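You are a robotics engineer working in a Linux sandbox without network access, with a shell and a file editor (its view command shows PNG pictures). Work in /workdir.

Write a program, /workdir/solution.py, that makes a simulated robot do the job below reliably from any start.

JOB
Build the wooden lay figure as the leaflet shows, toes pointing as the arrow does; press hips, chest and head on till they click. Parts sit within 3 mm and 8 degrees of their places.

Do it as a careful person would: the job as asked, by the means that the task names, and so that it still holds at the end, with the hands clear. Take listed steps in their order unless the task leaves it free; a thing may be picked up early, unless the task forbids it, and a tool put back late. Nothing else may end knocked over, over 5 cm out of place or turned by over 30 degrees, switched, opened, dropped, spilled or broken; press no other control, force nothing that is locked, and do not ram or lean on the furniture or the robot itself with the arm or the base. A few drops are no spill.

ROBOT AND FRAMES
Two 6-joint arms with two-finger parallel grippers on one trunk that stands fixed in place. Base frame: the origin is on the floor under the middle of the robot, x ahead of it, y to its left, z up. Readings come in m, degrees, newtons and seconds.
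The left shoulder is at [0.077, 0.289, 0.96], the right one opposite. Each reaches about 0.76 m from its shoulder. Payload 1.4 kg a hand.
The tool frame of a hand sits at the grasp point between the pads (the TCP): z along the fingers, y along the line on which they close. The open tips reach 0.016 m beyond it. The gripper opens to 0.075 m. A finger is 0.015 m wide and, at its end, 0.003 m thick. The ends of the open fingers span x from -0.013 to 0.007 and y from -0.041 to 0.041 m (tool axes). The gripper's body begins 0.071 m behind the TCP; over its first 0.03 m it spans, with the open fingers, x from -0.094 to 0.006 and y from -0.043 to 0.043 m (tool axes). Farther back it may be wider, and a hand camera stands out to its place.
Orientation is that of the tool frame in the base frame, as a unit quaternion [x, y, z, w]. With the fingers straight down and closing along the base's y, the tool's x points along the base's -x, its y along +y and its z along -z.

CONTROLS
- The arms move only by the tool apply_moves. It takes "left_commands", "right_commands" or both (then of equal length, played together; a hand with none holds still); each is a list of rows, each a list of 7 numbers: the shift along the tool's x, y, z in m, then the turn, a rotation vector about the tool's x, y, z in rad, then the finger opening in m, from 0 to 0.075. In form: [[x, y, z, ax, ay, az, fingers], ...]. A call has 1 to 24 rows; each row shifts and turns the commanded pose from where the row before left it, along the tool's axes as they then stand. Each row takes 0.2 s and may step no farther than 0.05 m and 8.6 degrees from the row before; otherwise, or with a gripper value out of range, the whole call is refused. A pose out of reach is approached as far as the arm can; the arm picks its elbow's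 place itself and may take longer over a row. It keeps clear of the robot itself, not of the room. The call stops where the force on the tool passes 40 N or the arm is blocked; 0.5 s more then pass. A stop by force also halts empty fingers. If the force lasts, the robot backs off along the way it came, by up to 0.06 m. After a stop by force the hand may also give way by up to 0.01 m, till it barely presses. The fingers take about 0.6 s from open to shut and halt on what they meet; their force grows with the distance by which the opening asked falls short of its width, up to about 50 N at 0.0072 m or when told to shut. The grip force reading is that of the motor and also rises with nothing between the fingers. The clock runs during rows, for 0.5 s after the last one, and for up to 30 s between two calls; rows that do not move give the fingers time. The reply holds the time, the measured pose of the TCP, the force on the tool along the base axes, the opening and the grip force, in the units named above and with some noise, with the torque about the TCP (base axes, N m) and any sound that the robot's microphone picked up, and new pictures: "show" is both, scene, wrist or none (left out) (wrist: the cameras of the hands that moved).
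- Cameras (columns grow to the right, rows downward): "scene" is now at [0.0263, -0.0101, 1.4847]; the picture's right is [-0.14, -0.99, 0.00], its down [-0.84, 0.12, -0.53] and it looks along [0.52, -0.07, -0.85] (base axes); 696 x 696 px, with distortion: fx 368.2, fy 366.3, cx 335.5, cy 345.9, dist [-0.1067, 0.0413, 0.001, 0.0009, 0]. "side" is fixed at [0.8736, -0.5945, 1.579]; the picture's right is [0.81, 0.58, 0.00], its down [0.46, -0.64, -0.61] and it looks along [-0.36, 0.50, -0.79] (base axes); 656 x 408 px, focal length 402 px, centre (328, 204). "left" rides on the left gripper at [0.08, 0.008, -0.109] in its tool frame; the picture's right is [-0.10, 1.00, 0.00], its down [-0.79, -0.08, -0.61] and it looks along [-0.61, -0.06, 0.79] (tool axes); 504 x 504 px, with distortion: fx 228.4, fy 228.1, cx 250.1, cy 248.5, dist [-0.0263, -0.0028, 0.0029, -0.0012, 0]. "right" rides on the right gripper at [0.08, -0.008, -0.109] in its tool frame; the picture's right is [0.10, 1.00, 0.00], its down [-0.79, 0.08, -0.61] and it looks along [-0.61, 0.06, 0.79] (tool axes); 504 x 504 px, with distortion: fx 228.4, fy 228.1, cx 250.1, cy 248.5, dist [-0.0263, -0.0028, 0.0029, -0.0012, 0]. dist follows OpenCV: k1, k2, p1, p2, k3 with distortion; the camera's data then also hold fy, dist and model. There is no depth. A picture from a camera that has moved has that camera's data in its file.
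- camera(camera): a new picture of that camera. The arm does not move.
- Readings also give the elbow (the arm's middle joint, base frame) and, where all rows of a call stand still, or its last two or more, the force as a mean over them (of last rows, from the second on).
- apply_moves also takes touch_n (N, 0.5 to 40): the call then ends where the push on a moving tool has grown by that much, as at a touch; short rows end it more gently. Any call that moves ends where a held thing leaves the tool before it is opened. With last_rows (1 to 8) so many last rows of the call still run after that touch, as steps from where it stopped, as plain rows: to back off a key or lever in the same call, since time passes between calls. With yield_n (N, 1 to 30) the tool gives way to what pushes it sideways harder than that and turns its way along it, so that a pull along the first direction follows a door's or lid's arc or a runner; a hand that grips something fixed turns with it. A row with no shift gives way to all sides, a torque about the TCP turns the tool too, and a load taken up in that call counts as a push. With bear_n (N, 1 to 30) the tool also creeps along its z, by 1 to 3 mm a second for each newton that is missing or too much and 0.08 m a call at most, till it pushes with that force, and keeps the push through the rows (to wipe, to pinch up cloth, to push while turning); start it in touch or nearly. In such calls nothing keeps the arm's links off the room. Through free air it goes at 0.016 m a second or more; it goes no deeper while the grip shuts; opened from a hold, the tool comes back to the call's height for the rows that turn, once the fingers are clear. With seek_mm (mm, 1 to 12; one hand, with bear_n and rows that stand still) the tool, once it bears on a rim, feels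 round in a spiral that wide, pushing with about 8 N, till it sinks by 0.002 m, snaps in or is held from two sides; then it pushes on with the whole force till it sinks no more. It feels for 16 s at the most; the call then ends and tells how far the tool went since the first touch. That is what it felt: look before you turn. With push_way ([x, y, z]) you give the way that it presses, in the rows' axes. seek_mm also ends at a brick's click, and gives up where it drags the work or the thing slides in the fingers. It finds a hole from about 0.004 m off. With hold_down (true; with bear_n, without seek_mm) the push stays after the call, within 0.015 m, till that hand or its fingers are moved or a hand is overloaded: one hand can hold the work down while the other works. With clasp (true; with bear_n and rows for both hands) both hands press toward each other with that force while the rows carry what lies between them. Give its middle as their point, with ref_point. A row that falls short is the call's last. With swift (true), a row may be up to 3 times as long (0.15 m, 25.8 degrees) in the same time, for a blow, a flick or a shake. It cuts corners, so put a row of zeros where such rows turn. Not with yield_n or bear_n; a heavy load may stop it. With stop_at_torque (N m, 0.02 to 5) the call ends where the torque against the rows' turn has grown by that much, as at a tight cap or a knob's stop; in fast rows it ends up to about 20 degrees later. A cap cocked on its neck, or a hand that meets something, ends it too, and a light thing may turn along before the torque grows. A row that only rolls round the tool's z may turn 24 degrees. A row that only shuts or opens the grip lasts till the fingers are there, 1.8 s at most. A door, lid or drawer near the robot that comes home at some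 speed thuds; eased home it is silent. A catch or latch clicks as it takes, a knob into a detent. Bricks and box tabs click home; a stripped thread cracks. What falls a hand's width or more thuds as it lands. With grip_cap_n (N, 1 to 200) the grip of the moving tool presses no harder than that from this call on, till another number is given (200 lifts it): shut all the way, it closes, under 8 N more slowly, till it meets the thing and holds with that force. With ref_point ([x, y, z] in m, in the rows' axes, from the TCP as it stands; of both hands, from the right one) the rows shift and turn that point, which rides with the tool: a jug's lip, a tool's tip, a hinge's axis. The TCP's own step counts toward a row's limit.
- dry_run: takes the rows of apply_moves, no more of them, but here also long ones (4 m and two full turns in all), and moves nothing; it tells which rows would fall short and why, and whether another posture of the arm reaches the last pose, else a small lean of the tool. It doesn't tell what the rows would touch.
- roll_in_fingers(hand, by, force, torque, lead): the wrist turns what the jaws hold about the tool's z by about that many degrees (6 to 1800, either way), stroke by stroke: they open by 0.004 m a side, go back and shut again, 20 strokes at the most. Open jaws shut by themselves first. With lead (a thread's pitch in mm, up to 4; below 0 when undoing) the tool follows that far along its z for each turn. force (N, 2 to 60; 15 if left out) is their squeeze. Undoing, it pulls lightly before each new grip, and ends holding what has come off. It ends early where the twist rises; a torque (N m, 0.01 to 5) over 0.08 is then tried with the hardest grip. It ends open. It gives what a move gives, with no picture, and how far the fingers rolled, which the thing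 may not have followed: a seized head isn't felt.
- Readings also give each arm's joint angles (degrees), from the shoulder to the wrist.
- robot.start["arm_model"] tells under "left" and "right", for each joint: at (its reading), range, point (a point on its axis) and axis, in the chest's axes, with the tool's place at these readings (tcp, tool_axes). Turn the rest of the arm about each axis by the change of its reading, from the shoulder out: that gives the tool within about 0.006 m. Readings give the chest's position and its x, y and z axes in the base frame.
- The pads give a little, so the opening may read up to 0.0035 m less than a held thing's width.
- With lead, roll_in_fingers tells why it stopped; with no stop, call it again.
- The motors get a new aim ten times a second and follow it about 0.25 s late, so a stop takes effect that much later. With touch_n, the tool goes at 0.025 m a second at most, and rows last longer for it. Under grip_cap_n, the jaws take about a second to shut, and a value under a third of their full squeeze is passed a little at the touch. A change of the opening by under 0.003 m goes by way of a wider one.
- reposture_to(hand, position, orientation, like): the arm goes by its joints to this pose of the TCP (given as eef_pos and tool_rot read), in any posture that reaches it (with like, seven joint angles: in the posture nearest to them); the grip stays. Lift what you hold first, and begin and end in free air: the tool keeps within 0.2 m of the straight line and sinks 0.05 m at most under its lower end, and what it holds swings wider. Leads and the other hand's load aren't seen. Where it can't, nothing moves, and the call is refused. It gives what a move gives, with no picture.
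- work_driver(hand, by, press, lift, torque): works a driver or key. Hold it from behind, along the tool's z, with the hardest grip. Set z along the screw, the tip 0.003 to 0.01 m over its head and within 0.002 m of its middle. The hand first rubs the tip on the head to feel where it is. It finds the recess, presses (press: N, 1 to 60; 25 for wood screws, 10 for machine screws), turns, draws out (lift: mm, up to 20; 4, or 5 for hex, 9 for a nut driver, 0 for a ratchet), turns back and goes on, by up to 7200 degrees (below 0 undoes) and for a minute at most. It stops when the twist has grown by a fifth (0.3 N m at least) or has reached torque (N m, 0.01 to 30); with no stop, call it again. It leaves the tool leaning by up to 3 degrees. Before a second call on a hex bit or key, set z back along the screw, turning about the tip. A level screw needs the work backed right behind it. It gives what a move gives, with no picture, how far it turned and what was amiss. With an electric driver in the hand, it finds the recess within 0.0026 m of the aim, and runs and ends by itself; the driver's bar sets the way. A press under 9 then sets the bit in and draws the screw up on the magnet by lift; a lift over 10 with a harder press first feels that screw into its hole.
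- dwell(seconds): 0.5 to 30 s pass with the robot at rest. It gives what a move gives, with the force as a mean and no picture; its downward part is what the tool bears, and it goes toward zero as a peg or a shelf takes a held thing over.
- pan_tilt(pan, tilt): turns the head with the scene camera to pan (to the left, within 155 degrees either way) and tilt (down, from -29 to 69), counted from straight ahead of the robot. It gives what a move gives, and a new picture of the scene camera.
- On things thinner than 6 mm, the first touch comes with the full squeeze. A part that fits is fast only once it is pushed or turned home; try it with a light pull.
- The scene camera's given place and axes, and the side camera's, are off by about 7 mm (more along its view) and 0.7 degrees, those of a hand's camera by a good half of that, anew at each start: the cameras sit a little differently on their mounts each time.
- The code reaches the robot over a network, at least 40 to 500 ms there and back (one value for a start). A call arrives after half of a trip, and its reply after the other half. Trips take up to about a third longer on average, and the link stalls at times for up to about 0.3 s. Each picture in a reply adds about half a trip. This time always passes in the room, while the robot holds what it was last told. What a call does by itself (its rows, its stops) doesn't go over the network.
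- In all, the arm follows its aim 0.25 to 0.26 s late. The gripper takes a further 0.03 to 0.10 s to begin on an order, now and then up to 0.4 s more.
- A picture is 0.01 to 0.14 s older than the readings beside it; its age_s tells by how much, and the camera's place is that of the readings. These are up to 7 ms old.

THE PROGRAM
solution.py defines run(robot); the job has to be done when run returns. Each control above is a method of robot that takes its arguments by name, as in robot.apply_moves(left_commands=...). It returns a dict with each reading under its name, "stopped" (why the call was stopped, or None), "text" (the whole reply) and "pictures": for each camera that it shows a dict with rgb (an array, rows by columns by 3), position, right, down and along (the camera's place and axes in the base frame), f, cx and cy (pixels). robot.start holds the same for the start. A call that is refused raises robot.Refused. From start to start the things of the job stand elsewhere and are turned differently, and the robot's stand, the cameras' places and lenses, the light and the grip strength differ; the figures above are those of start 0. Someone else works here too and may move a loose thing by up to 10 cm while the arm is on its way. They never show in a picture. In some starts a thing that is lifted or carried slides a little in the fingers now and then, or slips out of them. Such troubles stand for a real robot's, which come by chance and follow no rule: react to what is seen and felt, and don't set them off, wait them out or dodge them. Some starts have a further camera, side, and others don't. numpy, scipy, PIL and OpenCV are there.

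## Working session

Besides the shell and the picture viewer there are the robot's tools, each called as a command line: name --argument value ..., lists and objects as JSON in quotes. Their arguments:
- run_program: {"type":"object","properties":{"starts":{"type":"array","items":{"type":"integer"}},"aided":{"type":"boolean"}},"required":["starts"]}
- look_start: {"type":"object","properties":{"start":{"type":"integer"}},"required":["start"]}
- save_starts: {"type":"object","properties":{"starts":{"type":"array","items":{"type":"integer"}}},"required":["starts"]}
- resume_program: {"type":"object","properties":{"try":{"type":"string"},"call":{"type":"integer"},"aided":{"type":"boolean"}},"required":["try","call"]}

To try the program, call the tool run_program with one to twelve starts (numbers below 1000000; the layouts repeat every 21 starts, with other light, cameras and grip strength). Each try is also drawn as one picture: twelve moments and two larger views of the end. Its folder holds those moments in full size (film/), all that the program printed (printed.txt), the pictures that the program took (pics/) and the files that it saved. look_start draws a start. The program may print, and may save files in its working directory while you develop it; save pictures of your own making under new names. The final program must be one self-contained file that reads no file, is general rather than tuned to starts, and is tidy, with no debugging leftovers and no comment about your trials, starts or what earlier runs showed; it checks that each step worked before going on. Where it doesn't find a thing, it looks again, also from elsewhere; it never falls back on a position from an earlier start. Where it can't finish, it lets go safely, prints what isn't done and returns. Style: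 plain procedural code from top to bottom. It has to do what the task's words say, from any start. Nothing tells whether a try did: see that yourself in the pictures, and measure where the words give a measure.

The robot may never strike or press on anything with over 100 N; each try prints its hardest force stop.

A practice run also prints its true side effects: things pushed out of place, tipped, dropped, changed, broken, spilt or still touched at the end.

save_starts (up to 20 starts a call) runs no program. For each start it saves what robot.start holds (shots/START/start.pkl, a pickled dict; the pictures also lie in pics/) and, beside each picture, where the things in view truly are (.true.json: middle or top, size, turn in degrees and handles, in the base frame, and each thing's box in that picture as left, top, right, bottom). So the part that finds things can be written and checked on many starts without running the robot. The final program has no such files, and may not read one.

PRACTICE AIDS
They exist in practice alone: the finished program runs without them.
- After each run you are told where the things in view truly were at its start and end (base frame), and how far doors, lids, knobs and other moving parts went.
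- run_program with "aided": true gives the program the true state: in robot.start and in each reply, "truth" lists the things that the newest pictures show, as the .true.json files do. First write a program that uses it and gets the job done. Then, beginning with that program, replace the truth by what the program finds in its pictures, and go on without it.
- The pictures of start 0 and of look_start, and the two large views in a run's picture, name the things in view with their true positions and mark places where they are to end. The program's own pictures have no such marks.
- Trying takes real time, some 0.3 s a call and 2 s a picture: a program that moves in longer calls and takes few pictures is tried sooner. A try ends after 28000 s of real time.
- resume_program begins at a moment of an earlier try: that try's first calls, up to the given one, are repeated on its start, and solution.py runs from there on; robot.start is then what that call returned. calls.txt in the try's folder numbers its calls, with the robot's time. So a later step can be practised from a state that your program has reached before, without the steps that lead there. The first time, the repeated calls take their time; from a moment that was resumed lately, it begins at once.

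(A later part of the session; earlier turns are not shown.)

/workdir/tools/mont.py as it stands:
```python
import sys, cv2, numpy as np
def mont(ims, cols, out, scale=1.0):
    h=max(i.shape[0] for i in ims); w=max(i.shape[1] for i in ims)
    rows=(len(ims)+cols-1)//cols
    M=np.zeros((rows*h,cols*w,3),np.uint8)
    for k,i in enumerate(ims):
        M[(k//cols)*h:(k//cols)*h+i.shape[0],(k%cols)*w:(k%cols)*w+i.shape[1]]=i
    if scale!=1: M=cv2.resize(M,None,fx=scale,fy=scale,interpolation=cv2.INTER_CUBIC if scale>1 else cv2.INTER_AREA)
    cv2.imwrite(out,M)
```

```bash
cd /workdir; cat > /tmp/a.py <<'E'
import numpy as np, pickle, json, glob, cv2, sys
sys.path.insert(0,'tools')
from mont import mont
ims=[]
for s in range(20):
    T={}
    for f in glob.glob(f'shots/{s}/pics/*.true.json'):
        for t in json.load(open(f))['things']:
            T.setdefault((t['name'],tuple(t['centre'])),dict(t,boxes={}))['boxes'][f]=t.get('box')
    for t in T.values():
        c=np.array(t['centre']); r=min(np.hypot(c[0]-.06,c[1]-.3),np.hypot(c[0]-.06,c[1]+.3))
        if t['tilt'] or r>.66:
            print(s,round(r,3),{k:v for k,v in t.items() if k!='boxes'})
            for f,b in t['boxes'].items():
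                if b and ('scene' in f or 'side' in f):
                    im=cv2.imread(f.replace('.true.json','.png')); im=cv2.copyMakeBorder(im,40,40,40,40,0)
                    cx,cy=(b[0]+b[2])//2+40,(b[1]+b[3])//2+40
                    cr=cv2.resize(im[cy-30:cy+30,cx-30:cx+30],None,fx=3.5,fy=3.5,interpolation=cv2.INTER_CUBIC); cv2.putText(cr,f"{s} {t['name'][-9:]} {t['tilt']}",(2,14),0,.5,(0,255,0),1); ims.append(cr)
mont(ims,6,'view/a.png')
E
python3 /tmp/a.py
```

```text
0 0.675 {'name': 'wooden hand', 'centre': [0.734, -0.27, 0.753], 'size': [0.018, 0.013, 0.029], 'yaw': -39.0, 'tilt': 0, 'foot_top_z': [0.739, 0.768], 'box': [362, 308, 368, 318]}
0 0.694 {'name': 'wooden hand', 'centre': [0.754, -0.302, 0.753], 'size': [0.018, 0.013, 0.029], 'yaw': 118.0, 'tilt': 0, 'foot_top_z': [0.739, 0.768], 'box': [362, 325, 368, 335]}
1 0.53 {'name': 'knee ball', 'centre': [0.566, 0.458, 0.738], 'size': [0.018, 0.018, 0.014], 'yaw': -22.0, 'tilt': 102, 'foot_top_z': [0.725, 0.751], 'box': [522, 215, 530, 222]}
1 0.665 {'name': 'wooden upper arm', 'centre': [0.724, -0.326, 0.76], 'size': [0.016, 0.016, 0.042], 'yaw': 118.0, 'tilt': 0, 'foot_top_z': [0.739, 0.781], 'box': [201, 341, 211, 351]}
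2 0.513 {'name': 'wooden foot', 'centre': [0.562, 0.404, 0.738], 'size': [0.018, 0.042, 0.013], 'yaw': 52.0, 'tilt': 95, 'foot_top_z': [0.727, 0.749], 'box': [114, 155, 123, 174]}
8 0.722 {'name': 'wooden forearm', 'centre': [0.759, -0.118, 0.756], 'size': [0.014, 0.014, 0.035], 'yaw': -89.0, 'tilt': 0, 'foot_top_z': [0.739, 0.774], 'box': [222, 286, 229, 291]}
10 0.406 {'name': 'waist ball', 'centre': [0.407, -0.51, 0.74], 'size': [0.027, 0.027, 0.014], 'yaw': 68.0, 'tilt': 38, 'foot_top_z': [0.724, 0.757], 'box': [420, 354, 430, 365]}
12 0.346 {'name': 'wooden forearm', 'centre': [0.399, -0.371, 0.736], 'size': [0.014, 0.014, 0.035], 'yaw': -2.0, 'tilt': 94, 'foot_top_z': [0.726, 0.746], 'box': [237, 321, 246, 335]}
14 0.538 {'name': 'waist ball', 'centre': [0.574, -0.458, 0.741], 'size': [0.027, 0.027, 0.014], 'yaw': 144.0, 'tilt': 42, 'foot_top_z': [0.723, 0.759], 'box': [493, 184, 501, 193]}
16 0.735 {'name': 'wooden upper arm', 'centre': [0.77, -0.111, 0.76], 'size': [0.016, 0.016, 0.042], 'yaw': -57.0, 'tilt': 0, 'foot_top_z': [0.739, 0.781], 'box': [462, 278, 473, 288]}
19 0.703 {'name': 'waist ball', 'centre': [0.735, -0.102, 0.746], 'size': [0.027, 0.027, 0.014], 'yaw': 132.0, 'tilt': 0, 'foot_top_z': [0.739, 0.753], 'box': [338, 309, 351, 321]}
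```

View /workdir/view/a.png

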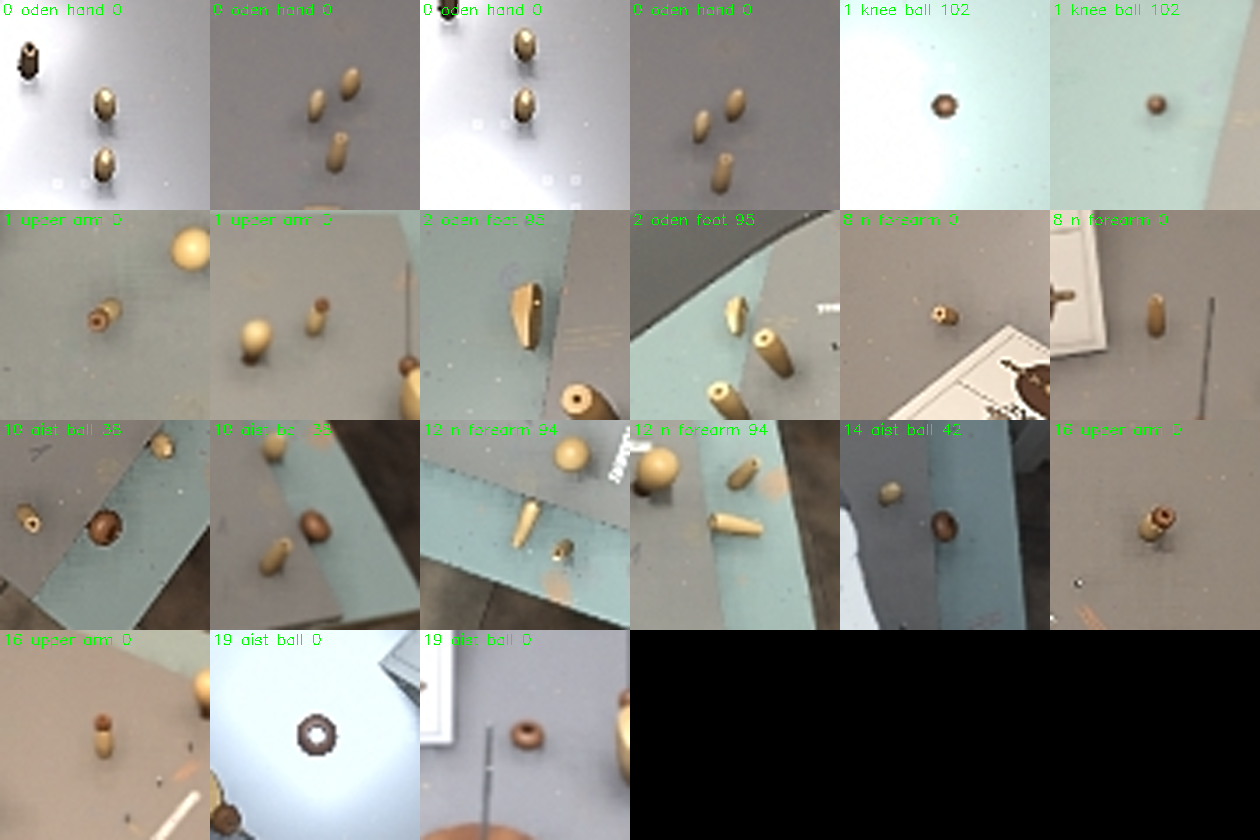

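```bash
cd /workdir; cat > dev/lib0.py <<'E'
import numpy as np, cv2, pickle, time
from scipy.spatial.transform import Rotation as Rot
UP = np.array([0., 0., 1.])
SIDE = {'left': -1, 'right': 1}
L1, L2, BEND, L3 = .264, .2521, np.radians(13.77), .074
TOOL = np.array([.0439, 0, .1663])
LO = np.radians([-148, -88, 2, -88, -88, -118]); HI = np.radians([148, 118, 175, 88, 88, 118])
CAM_AT = {'left': np.array([.08, .008, -.109]), 'right': np.array([.08, -.008, -.109])}
def unit(v):
    v = np.asarray(v, float); return v / np.linalg.norm(v, axis=-1, keepdims=True)
def rot(axis, deg):
    return Rot.from_rotvec(unit(axis) * np.radians(deg)).as_matrix()
def base(h): return np.array([.06, -.3 * SIDE[h], .96])
def fk(h, q):
    R1 = Rot.from_euler('z', q[0]).as_matrix(); phi = q[1] + q[2] + q[3]
    r = .02 + L1*np.sin(q[1]) + L2*np.sin(q[1]+q[2]-BEND) + L3*np.sin(phi)
    z = L1*np.cos(q[1]) + L2*np.cos(q[1]+q[2]-BEND) + L3*np.cos(phi)
    R = R1 @ Rot.from_euler('YXZ', [phi, q[4], q[5]]).as_matrix()
    return base(h) + R1 @ [r, 0, z] + R @ TOOL, R
def ik(h, p, R):
    W = p - R @ TOOL - base(h)
    a1 = np.arctan2(W[1], W[0]); M = Rot.from_euler('z', -a1).as_matrix() @ R
    a5 = -np.arcsin(np.clip(M[1, 2], -1, 1)); phi = np.arctan2(M[0, 2], M[2, 2]); a6 = np.arctan2(M[1, 0], M[1, 1])
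    if phi < -np.pi/2: phi += 2*np.pi
    r = np.hypot(W[0], W[1]) - .02 - L3*np.sin(phi); z = W[2] - L3*np.cos(phi)
    c = (r*r + z*z - L1*L1 - L2*L2) / (2*L1*L2)
    if abs(c) > 1: return None
    e = np.arccos(c); q2 = np.arctan2(r, z) - np.arctan2(L2*np.sin(e), L1 + L2*np.cos(e))
    q = np.array([a1, q2, e + BEND, phi - q2 - e - BEND, a5, a6])
    return q if np.all(q > LO) and np.all(q < HI) else None
def tool_frame(az, tilt, roll=0):
    return rot(UP, az) @ rot([0, 1, 0], 180 - tilt) @ rot(UP, roll)
S = {'log': [], 'npic': 0}
def init(robot):
    S['robot'] = robot; S['r'] = robot.start; S['open'] = {h: robot.start[h+'_opening'] for h in SIDE}
    S['open'] = {h: min(.075, v) for h, v in S['open'].items()}
def note(r, tag):
    if 'time' in r: S['r'] = r
    e = {k: v for k, v in r.items() if k not in ('pictures', 'text')}; e['tag'] = tag; e['pictures'] = {}
    e['state'] = {k: v for k, v in S['r'].items() if k not in ('pictures', 'text', 'truth', 'arm_model')}
    for c, p in (r.get('pictures') or {}).items():
        n = f"p{S['npic']:03d}_{c}_{tag}.png"; S['npic'] += 1
        cv2.imwrite(n, p['rgb'][..., ::-1]); e['pictures'][c] = dict({k: v for k, v in p.items() if k != 'rgb'}, file=n)
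    S['log'].append(e); pickle.dump(S['log'], open('log.pkl', 'wb'))
    return r
def pose(h):
    r = S['r']; return np.array(r[h+'_eef_pos']), Rot.from_quat(r[h+'_tool_rot']).as_matrix()
def joints(h):
    a = np.array(S['r'][h+'_joint angles']); s = SIDE[h]
    return np.radians([s*a[0], a[1], a[3], a[4], s*(a[5]-90), s*a[6]])
def rows_of(poses, op):
    out = []
    for (p0, R0), (p1, R1) in zip(poses, poses[1:]):
        out.append([*map(float, R0.T @ (p1 - p0)), *map(float, Rot.from_matrix(R0.T @ R1).as_rotvec()), float(op)])
    return out
def send(h, rows, tag='mv', **kw):
    for i in range(0, len(rows), 24):
        r = note(S['robot'].apply_moves(**{h+'_commands': rows[i:i+24]}, **kw), tag)
        if r['stopped']: print('stopped', tag, r['stopped']); break
    return r
def jmove(h, p, R, op=None, step=.045, turn=8.):
    if op is not None: S['open'][h] = op
    q0 = joints(h); q1 = ik(h, np.asarray(p), R)
    if q1 is None: print('no ik', h, p); return None
    for n in range(1, 200):
        P = [pose(h)] + [fk(h, q0 + (q1-q0)*k/n) for k in range(1, n+1)]
        rows = np.array(rows_of(P, S['open'][h]))
        if np.linalg.norm(rows[:, :3], axis=1).max() < step and np.linalg.norm(rows[:, 3:6], axis=1).max() < np.radians(turn): break
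    return send(h, rows.tolist())
def lmove(h, p, R=None, op=None, step=.04, turn=7., still=0, **kw):
    if op is not None: S['open'][h] = op
    p0, R0 = pose(h); R = R0 if R is None else R
    w = Rot.from_matrix(R0.T @ R).as_rotvec()
    n = int(max(1, np.ceil(np.linalg.norm(p - p0)/step), np.ceil(np.degrees(np.linalg.norm(w))/turn)))
    P = [(p0 + (p-p0)*k/n, R0 @ Rot.from_rotvec(w*k/n).as_matrix()) for k in range(n+1)]
    return send(h, rows_of(P, S['open'][h]) + [[0]*6 + [S['open'][h]]]*still, **kw)
def grip(h, op, **kw):
    S['open'][h] = op
    return send(h, [[0]*6 + [op]], tag='grip', **kw)
def shot(c, tag='pic'):
    return note(S['robot'].camera(camera=c), tag)['pictures'][c]
def KD(c):
    return np.array([[c['f'], 0, c['cx']], [0, c.get('fy', c['f']), c['cy']], [0, 0, 1.]]), np.array(c.get('dist', [0]*5), float)
def cam_R(c): return np.array([c['right'], c['down'], c['along']], float).T
def project(c, P):
    K, D = KD(c); X = (np.atleast_2d(P) - c['position']) @ cam_R(c)
    return cv2.projectPoints(X.astype(float), np.zeros(3), np.zeros(3), K, D)[0][:, 0]
def ray(c, uv):
    K, D = KD(c); n = cv2.undistortPoints(np.array(uv, float).reshape(-1, 1, 2), K, D)[:, 0]
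    return unit(np.c_[n, np.ones(len(n))] @ cam_R(c).T)
def on_plane(c, uv, z):
    d = ray(c, uv); p = np.array(c['position']); return p + d * ((z - p[2]) / d[:, 2])[:, None]
E
cat > /tmp/a.py <<'E'
import sys; sys.path.insert(0,'/workdir/dev')
from lib0 import *
np.set_printoptions(precision=4, suppress=True, linewidth=160)
d=pickle.load(open('shots/0/start.pkl','rb')); S['r']=d
for h in SIDE:
    print(fk(h,joints(h))[0],pose(h)[0],np.degrees(ik(h,*pose(h))),np.degrees(joints(h)))
c=d['pictures']['scene']
print(on_plane(c,[(333,274),(176,301)],.739))
print('hips,head,chest',on_plane(c,[(388,352),(474,305),(502,300)],.755))
print('mat',on_plane(c,[(168,422),(524,355),(444,211)],.739))
c2=d['pictures']['side']
def tri(a,ua,b,ub):
    A=np.zeros((3,3));B=np.zeros(3)
    for c,u in((a,ua),(b,ub)):
        r=ray(c,[u])[0];M=np.eye(3)-np.outer(r,r);A+=M;B+=M@c['position']
    return np.linalg.solve(A,B)
print('leaflet top right',tri(c,(318,157),c2,(458,190)), 'top left',tri(c,(140,183),c2,(547,89)))
E
python3 /tmp/a.py
```

```text
[0.314  0.1122 0.9616] [0.3137 0.1121 0.9616] [-32.1255  17.5902  88.4183  73.9065   0.3522 -31.8966] [-32.1  17.6  88.4  73.9   0.3 -32. ]
[ 0.251  -0.4757  0.9913] [ 0.2509 -0.476   0.9909] [-36.3198   4.1489  97.8552  77.4114   0.9923 -36.0956] [-36.3   4.1  97.8  77.5   0.9 -36.2]
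[[ 0.7144 -0.0988  0.739 ]
 [ 0.681   0.3244  0.739 ]]
hips,head,chest [[ 0.4408 -0.1902  0.755 ]
 [ 0.5476 -0.4386  0.755 ]
 [ 0.5541 -0.5185  0.755 ]]
mat [[ 0.3414  0.3116  0.739 ]
 [ 0.396  -0.5193  0.739 ]
 [ 0.9393 -0.4853  0.739 ]]
leaflet top right [ 0.7954 -0.0818  1.0305] top left [0.8271 0.3352 1.002 ]
```

View /workdir/shots/0/pics/000_side.png

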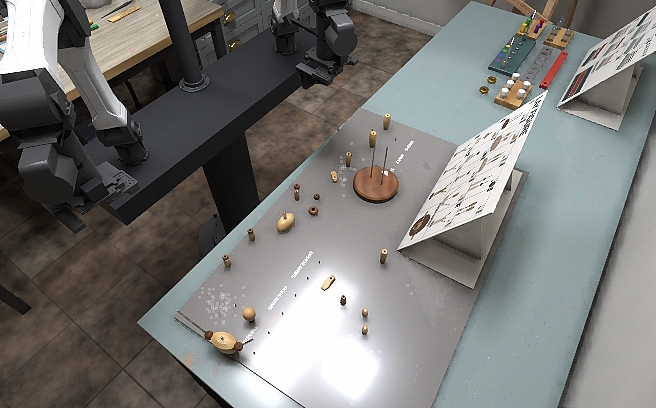

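```bash
cd /workdir; cat > solution.py <<'E'
import sys; sys.path.insert(0,'/workdir/dev')
from lib0 import *
def look(h, target, az, tilt, d, tag, roll=0):
    R = tool_frame(az, tilt, roll)
    along = R @ unit([-.61+.25, 0, .79+.2])
    p = np.array(target) - d*along - R @ CAM_AT[h]
    return p, R
PLAN = []
def plan():
    out=[]
    for t in [(0.755,0.25,0.93),(0.76,0.12,0.93),(0.765,0.0,0.93)]:
        p,R=look('left',t,-5,55,.2,'leaf'); out.append(('left',p,R,'leaf'))
    for t in [(0.72,0.0,0.80),(0.715,0.12,0.84),(0.71,0.25,0.83)]:
        p,R=look('left',t,-25 if t[1]<.05 else -5,25,.24 if t[1]<.2 else .2,'leaf'); p[2]=max(p[2],.935) if t[1]<.2 else p[2]; out.append(('left',p,R,'leaf'))
    return out
def run(robot):
    init(robot); note(robot.start,'start')
    for h,p,R,tag in plan():
        if jmove(h,p,R) is not None: shot(h,tag)
    h='left'
    jmove(h,[.40,.12,.97],tool_frame(-25,10)); shot(h,'stand')
    jmove(h,[.44,.06,.86],tool_frame(-30,45)); shot(h,'stand')
    jmove(h,[.47,.22,.83],tool_frame(-10,20)); shot(h,'thigh')
    jmove(h,[.43,.05,.82],tool_frame(-30,10)); shot(h,'shin')
    jmove(h,[.30,.35,.95],tool_frame(0,0))
    h='right'
    for p,az,t,tag in [((.45,-.33,.9),0,10,'wide'),((.43,-.19,.80),15,20,'hips'),((.43,-.19,.80),-20,40,'hips'),((.42,-.09,.80),30,20,'balls'),((.40,-.3,.81),0,20,'uarm'),((.50,-.40,.80),-15,35,'head'),((.48,-.44,.85),-35,35,'chest'),((.62,-.26,.80),0,40,'foot'),((.70,-.28,.80),0,62,'hands')]:
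        if jmove(h,np.array(p),tool_frame(az,t)) is not None: shot(h,tag)
    shot('scene'); shot('side')
if __name__=='__main__':
    for h,p,R,tag in plan(): print(p,ik(h,p,R) is not None)
E
python3 solution.py
```

```text
[0.69652724 0.24708514 0.9848331 ] True
[0.70152724 0.11708514 0.9848331 ] False
[ 0.70652724 -0.00291486  0.9848331 ] False
[0.6703198  0.01433923 0.935     ] False
[0.66341158 0.11648284 0.94477757] False
[0.68657991 0.24401843 0.90648496] False
```

```bash
cd /workdir; python3 - <<'E'
import re
s=open('solution.py').read()
a=s.index('def plan'); b=s.index('def run')
s=s[:a]+'''def plan():
    return [('left',np.array(p),tool_frame(az,t),'leaf') for p,az,t in [((.70,.25,1.02),-5,65),((.71,.12,1.02),-10,68),((.70,.0,1.02),-15,76),((.66,.02,.98),-20,62),((.66,.12,.97),-15,55),((.66,.24,.93),-5,48)]]
'''+s[b:]
s=s.replace("    h='left'\n    jmove(h,[.40,.12,.97]","    h='left'\n    jmove(h,[.50,.25,1.0],tool_frame(-5,30))\n    jmove(h,[.40,.12,.97]")
s=s.replace("    jmove(h,[.44,.06,.86],tool_frame(-30,45))","    jmove(h,[.46,.08,.88],tool_frame(-30,45))")
s=s.replace("    for h,p,R,tag in plan():\n        if jmove","    jmove('left',[.50,.25,1.05],tool_frame(-5,40))\n    for h,p,R,tag in plan():\n        if jmove")
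open('solution.py','w').write(s)
E
python3 solution.py
```

```text
[0.7  0.25 1.02] True
[0.71 0.12 1.02] True
[0.7  0.   1.02] True
[0.66 0.02 0.98] True
[0.66 0.12 0.97] True
[0.66 0.24 0.93] True
```

run_program --starts '[0]' --aided true

```text
start 0: the program ran to its end; ended at 41 s after 43 calls; force stops 0; side effects: none; picture: runs/003_start0/film.png
truly, at the start (base frame, m): figure stand middle [0.558, 0.063, 0.82], turned 174.0 degrees; waist ball middle [0.474, -0.109, 0.746], turned 147.0 degrees; wooden foot middle [0.448, 0.022, 0.745], turned -137.0 degrees; wooden shin middle [0.455, 0.082, 0.763], turned 85.0 degrees; knee ball middle [0.453, -0.067, 0.746], turned 142.0 degrees; wooden thigh middle [0.462, 0.282, 0.766], turned -128.0 degrees; wooden upper arm middle [0.402, -0.265, 0.76], turned 102.0 degrees; wooden forearm middle [0.68, -0.273, 0.756], turned 101.0 degrees; wooden hand middle [0.734, -0.27, 0.753], turned -39.0 degrees; wooden foot middle [0.625, -0.253, 0.745], turned -4.0 degrees; wooden shin middle [0.697, -0.132, 0.763], turned 93.0 degrees; knee ball middle [0.388, -0.069, 0.746], turned 2.0 degrees; wooden thigh middle [0.468, 0.19, 0.766], turned 153.0 degrees; wooden upper arm middle [0.405, -0.353, 0.76], turned 118.0 degrees; wooden forearm middle [0.412, -0.099, 0.756], turned 77.0 degrees; wooden hand middle [0.754, -0.302, 0.753], turned 118.0 degrees
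truly, at the end (base frame, m): figure stand middle [0.558, 0.063, 0.82], turned 175.0 degrees; waist ball middle [0.476, -0.107, 0.746], turned 139.0 degrees; wooden foot middle [0.448, 0.022, 0.745], turned -137.0 degrees; wooden shin middle [0.455, 0.082, 0.763], turned 85.0 degrees; knee ball middle [0.453, -0.067, 0.746], turned 142.0 degrees; wooden thigh middle [0.462, 0.282, 0.766], turned -128.0 degrees; wooden upper arm middle [0.402, -0.265, 0.76], turned 102.0 degrees; wooden forearm middle [0.68, -0.273, 0.756], turned 101.0 degrees; wooden hand middle [0.734, -0.27, 0.753], turned -39.0 degrees; wooden foot middle [0.625, -0.253, 0.745], turned -4.0 degrees; wooden shin middle [0.697, -0.132, 0.763], turned 93.0 degrees; knee ball middle [0.388, -0.069, 0.746], turned 2.0 degrees; wooden thigh middle [0.468, 0.19, 0.766], turned 153.0 degrees; wooden upper arm middle [0.405, -0.353, 0.76], turned 118.0 degrees; wooden forearm middle [0.412, -0.099, 0.756], turned 77.0 degrees; wooden hand middle [0.754, -0.302, 0.753], turned 118.0 degrees
```

```bash
cd /workdir; ls runs; ls runs/003*; cat runs/003*/printed.txt
```

```text
002_start0
003_start0
calls.txt
film
film.png
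log.pkl
p000_scene_start.png
p001_right_start.png
p002_left_start.png
p003_side_start.png
p004_left_leaf.png
p005_left_leaf.png
p006_left_leaf.png
p007_left_leaf.png
p008_left_leaf.png
p009_left_leaf.png
p010_left_stand.png
p011_left_stand.png
p012_left_thigh.png
p013_left_shin.png
p014_right_wide.png
p015_right_hips.png
p016_right_hips.png
p017_right_balls.png
p018_right_uarm.png
p019_right_head.png
p020_right_chest.png
p021_right_foot.png
p022_right_hands.png
p023_scene_pic.png
p024_side_pic.png
pics
printed.txt
solution.py
```

```bash
cd /workdir; python3 -c "
import sys,glob; sys.path.insert(0,'tools')
from mont import *
f=sorted(glob.glob('runs/003_start0/p0*png'))
mont([cv2.imread(x)[::-1,::-1][230:] for x in f[4:10]],2,'view/a.png',1.6)
mont([cv2.imread(x)[::-1,::-1] for x in f[10:16]],3,'view/b.png')
mont([cv2.imread(x)[::-1,::-1] for x in f[17:23]],3,'view/c.png')
"
```

```text
(no output)
```

View /workdir/view/a.png

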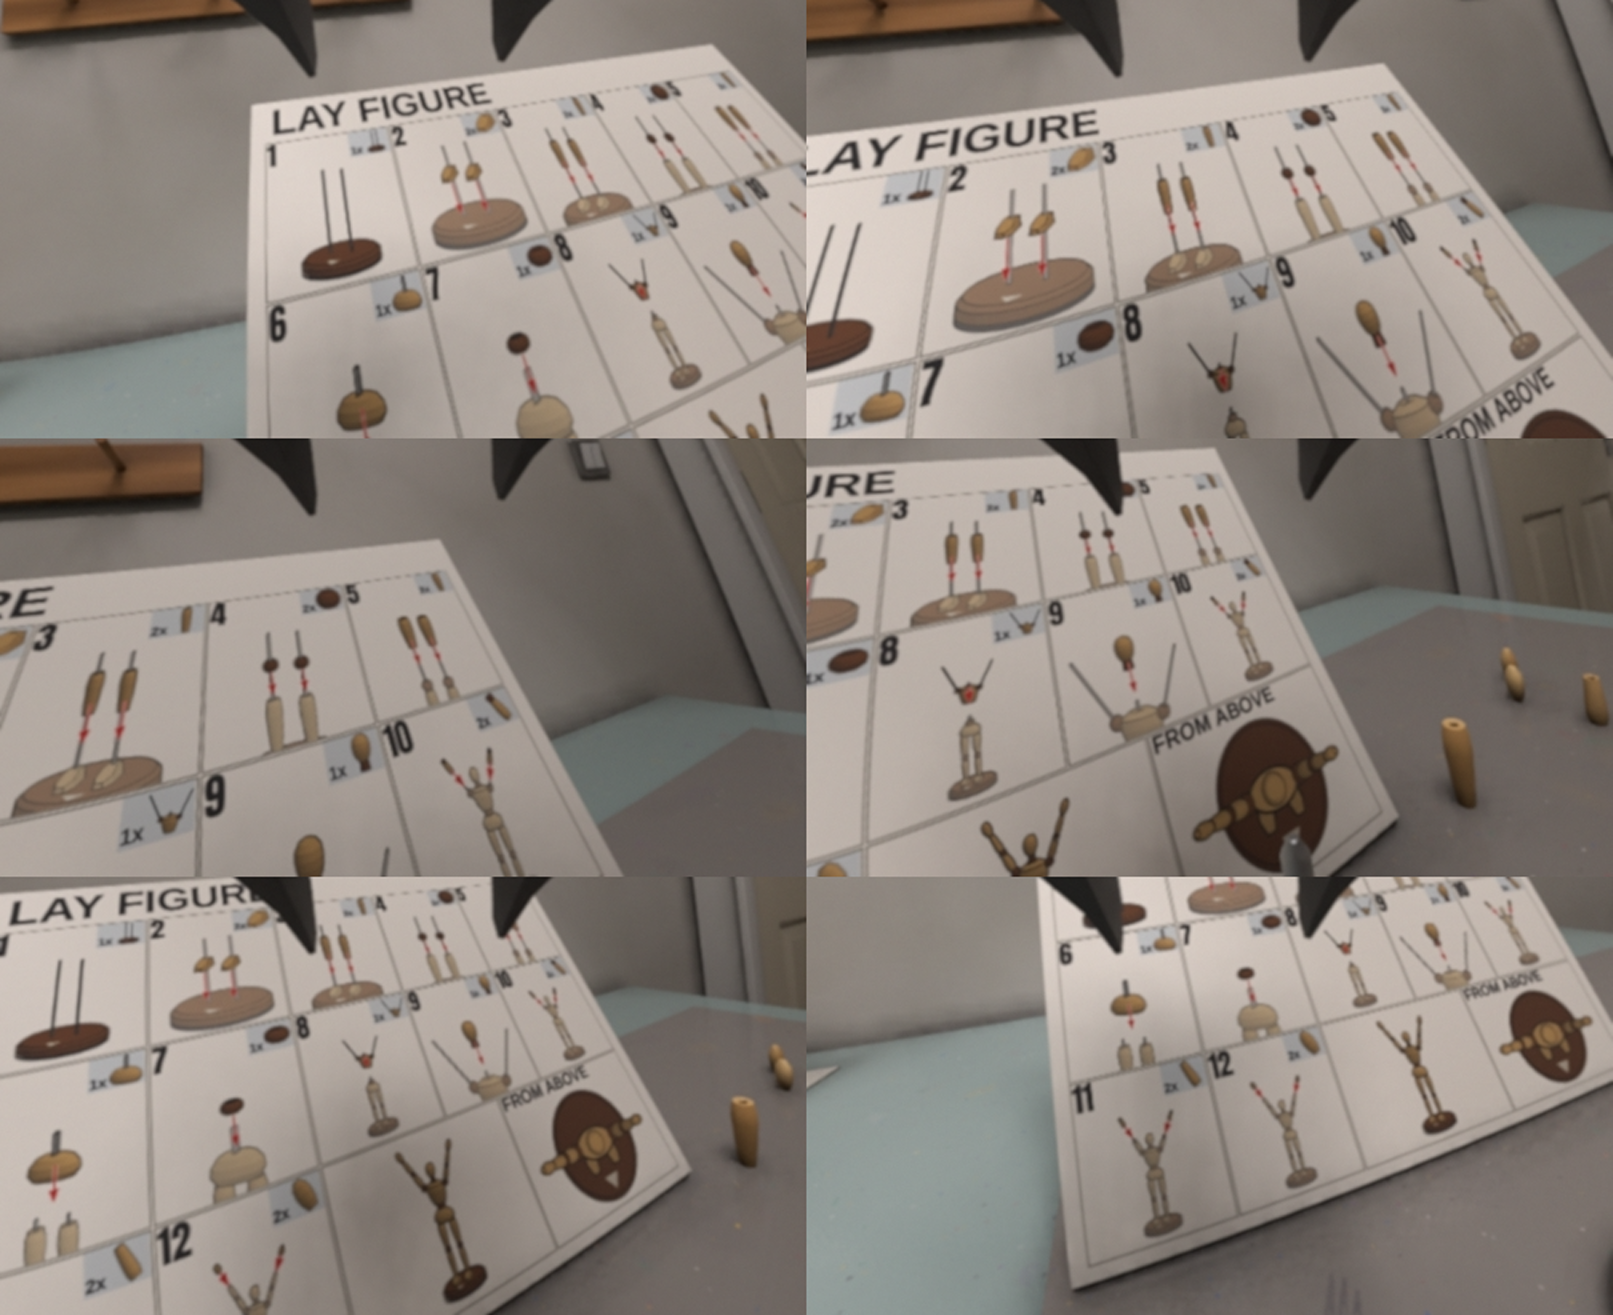

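View /workdir/view/b.png

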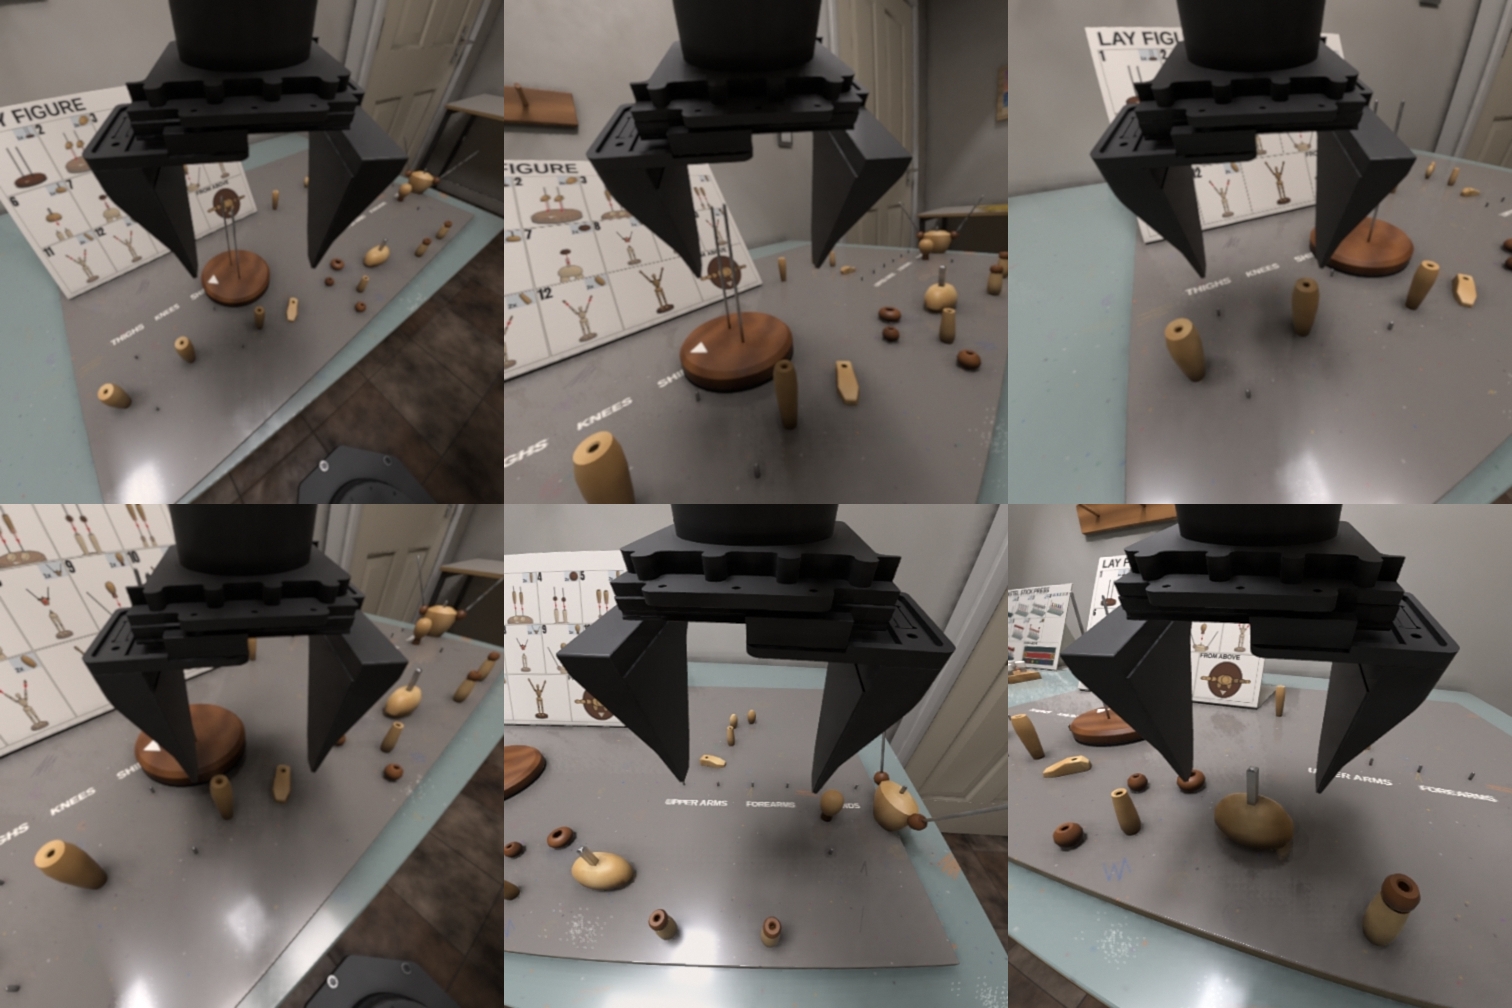

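View /workdir/view/c.png

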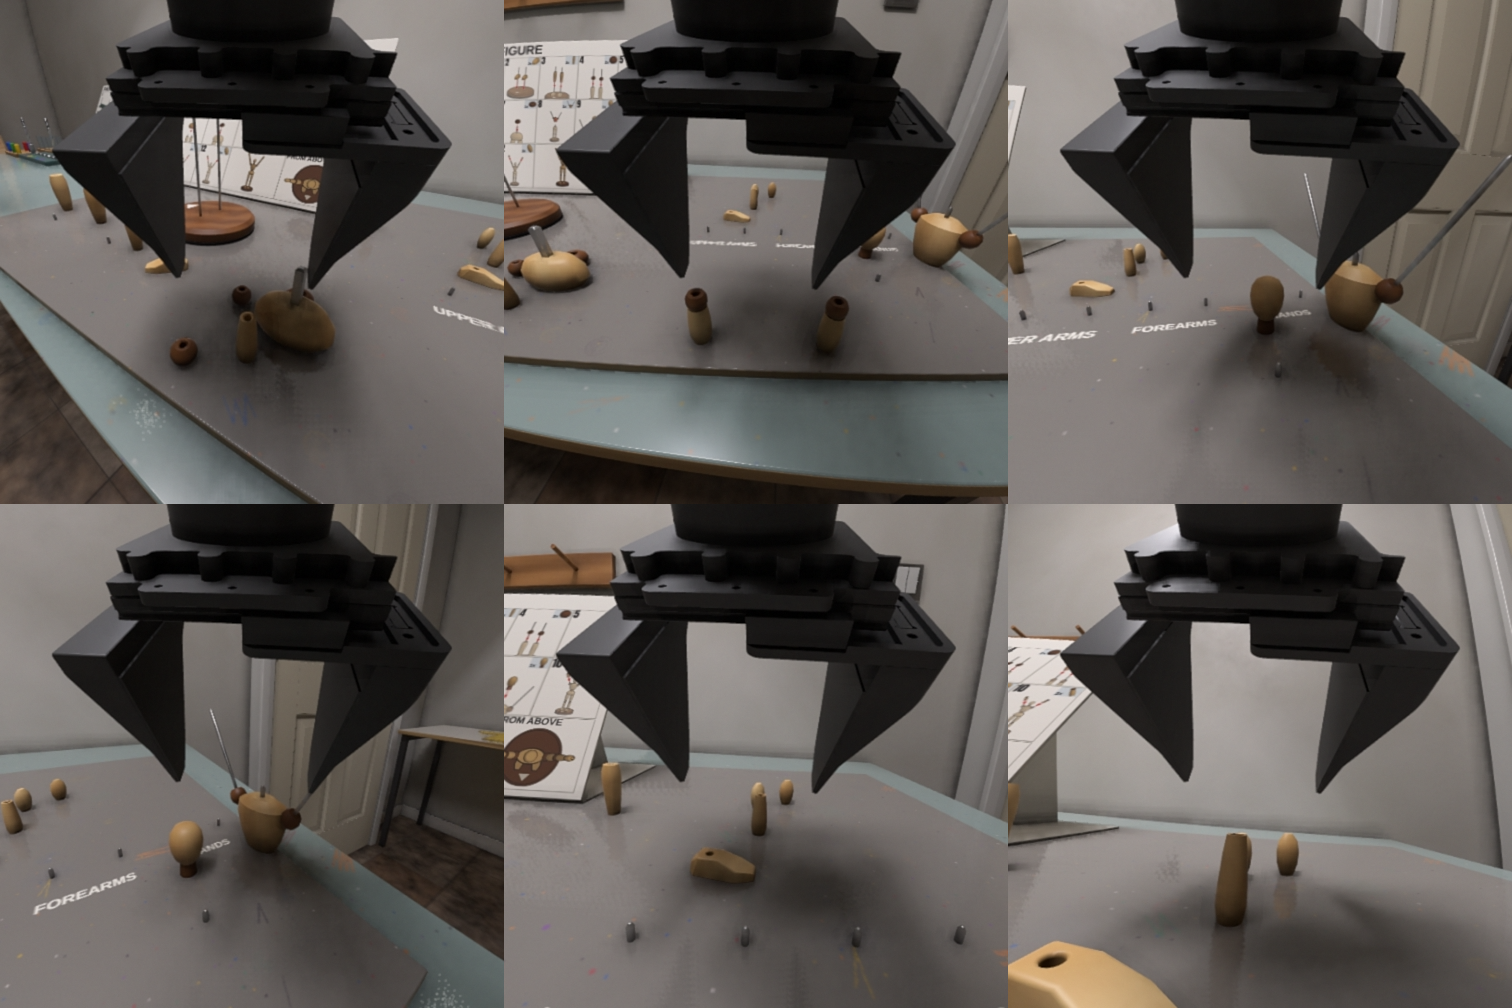

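```bash
cd /workdir; cat >> tools/mont.py <<'E'
def crop(f, cx, cy, r, size=380, flip=True, gamma=1.0):
    im=cv2.imread(f) if isinstance(f,str) else f
    if flip: im=im[::-1,::-1]
    im=cv2.copyMakeBorder(im,r,r,r,r,0); cx=int(cx); cy=int(cy)
    c=im[cy:cy+2*r,cx:cx+2*r]
    if gamma!=1: c=(255*(c/255.)**gamma).astype(np.uint8)
    return cv2.resize(c,(size,size),interpolation=cv2.INTER_CUBIC)
E
python3 -c "
import sys,glob; sys.path.insert(0,'tools')
from mont import *
f=sorted(glob.glob('runs/003_start0/p0*png'))
L=[(15,245,305,55),(16,250,300,60),(17,290,310,55),(19,265,305,40),(19,355,290,55),(20,262,310,55),(21,220,362,40),(22,250,370,65),(11,100,460,50),(11,345,385,35),(15,385,405,45),(7,504-(806*2-1275)/1.6+0,230+(800-438)/1.6,65)]
mont([crop(f[i],x,y,r,gamma=.7) for i,x,y,r in L],4,'view/a.png')
"
```

```text
(no output)
```

View /workdir/view/a.png

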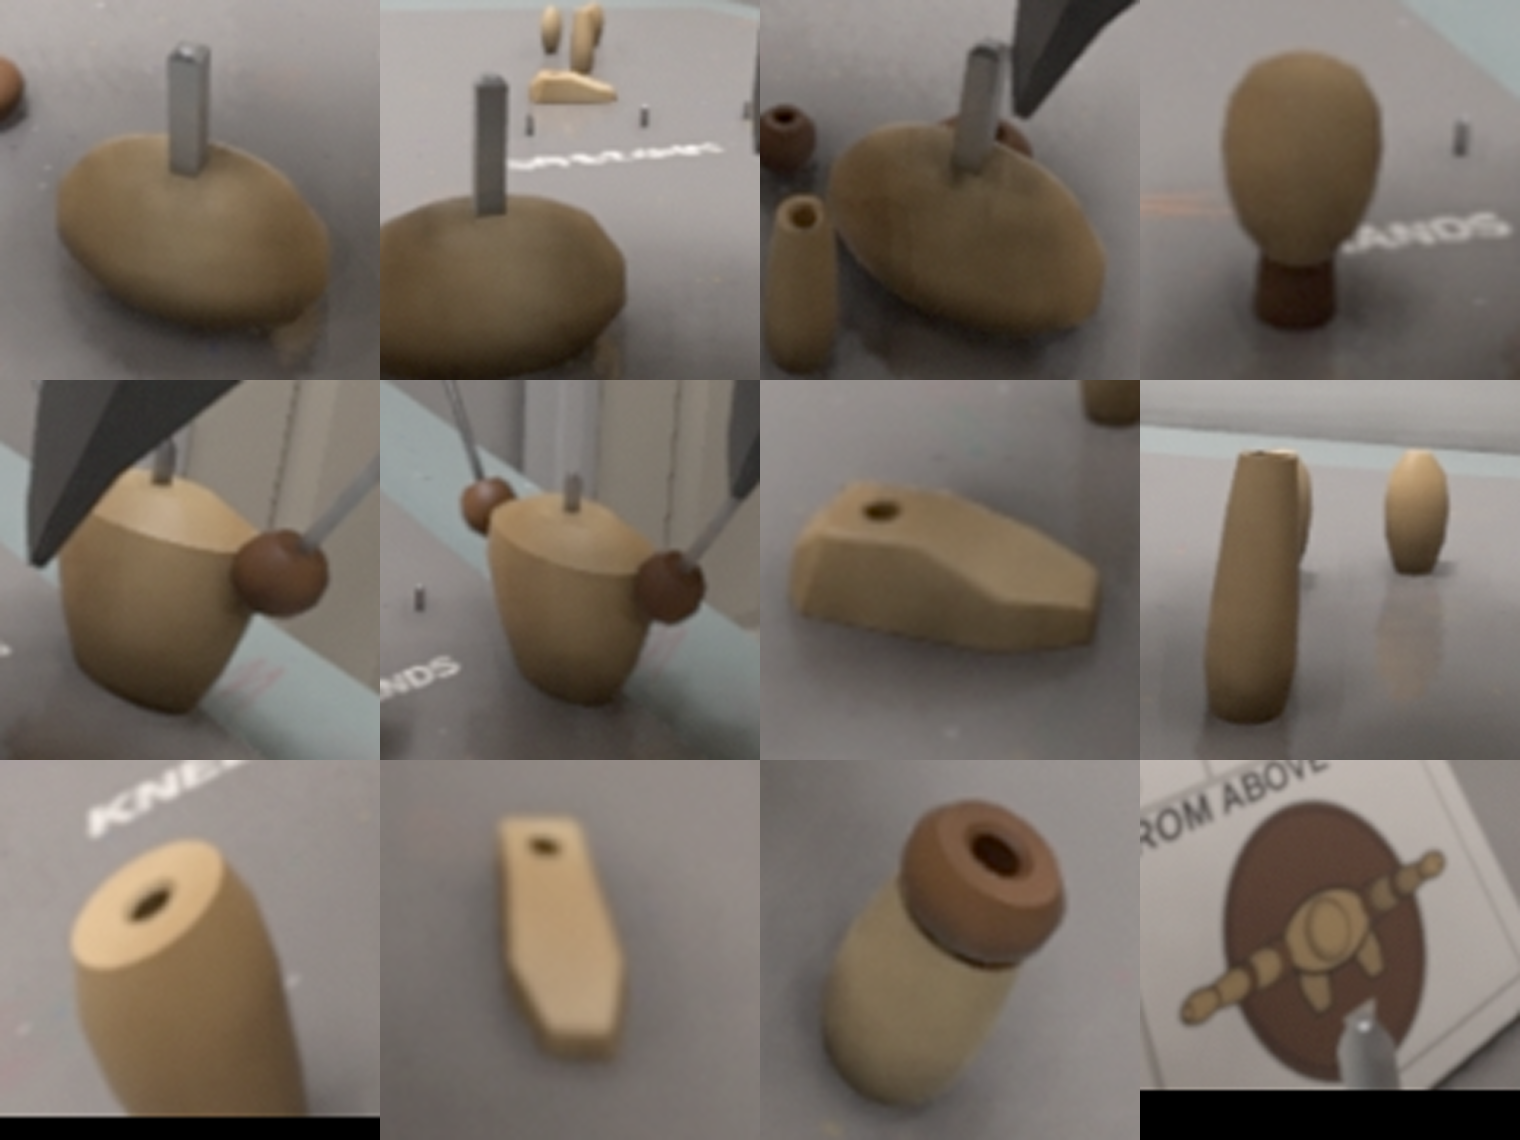

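```bash
cd /workdir; cat > /tmp/a.py <<'E'
import sys,glob; sys.path.insert(0,'tools')
from mont import *
f=sorted(glob.glob('runs/003_start0/p0*png'))
ims=[]
for x in [f[11],f[17],f[20],'shots/18/pics/000_left.png','shots/14/pics/000_right.png','shots/16/pics/000_left.png']:
    im=cv2.imread(x)[::-1,::-1].astype(np.float32)+2
    L=np.log(im); a=L[...,2]-L[...,1]; b=L[...,1]-L[...,0]
    ok=im.mean(2)>60
    H,ea,eb=np.histogram2d(a[ok],b[ok],bins=60,range=[[-.3,.3],[-.3,.3]])
    H=cv2.GaussianBlur(H,(0,0),1); i,j=np.unravel_index(H.argmax(),H.shape); print(x,ea[i],eb[j])
    a-=ea[i]; b-=eb[j]
    o=np.dstack([np.zeros_like(a),np.clip(b/.6,0,1),np.clip(a/.6,0,1)])*255
    ims.append(o.astype(np.uint8))
mont(ims,3,'view/a.png')
im=cv2.imread(f[20])[::-1,::-1]
for n,(x,y) in dict(head=(186,340),neck=(188,366),chest=(262,325),ball=(290,315),mat=(250,400),teal=(450,420),door=(290,240),floor=(450,360),finger=(150,200),wall=(30,200)).items(): print(n,im[y-1:y+2,x-1:x+2].reshape(-1,3).mean(0)[::-1].round())
E
python3 /tmp/a.py
```

```text
runs/003_start0/p011_left_stand.png 0.06 0.040000000000000036
runs/003_start0/p017_right_balls.png 0.050000000000000044 0.020000000000000018
runs/003_start0/p020_right_chest.png 0.040000000000000036 0.020000000000000018
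shots/18/pics/000_left.png 0.06 0.11000000000000004
shots/14/pics/000_right.png 0.050000000000000044 0.010000000000000009
shots/16/pics/000_left.png 0.10000000000000003 0.10000000000000003
head [119.  92.  61.]
neck [34. 20. 11.]
chest [69. 52. 32.]
ball [35. 20. 13.]
mat [81. 76. 74.]
teal [62. 58. 54.]
door [101.  93.  81.]
floor [44. 36. 29.]
finger [15. 14. 12.]
wall [140. 136. 134.]
```

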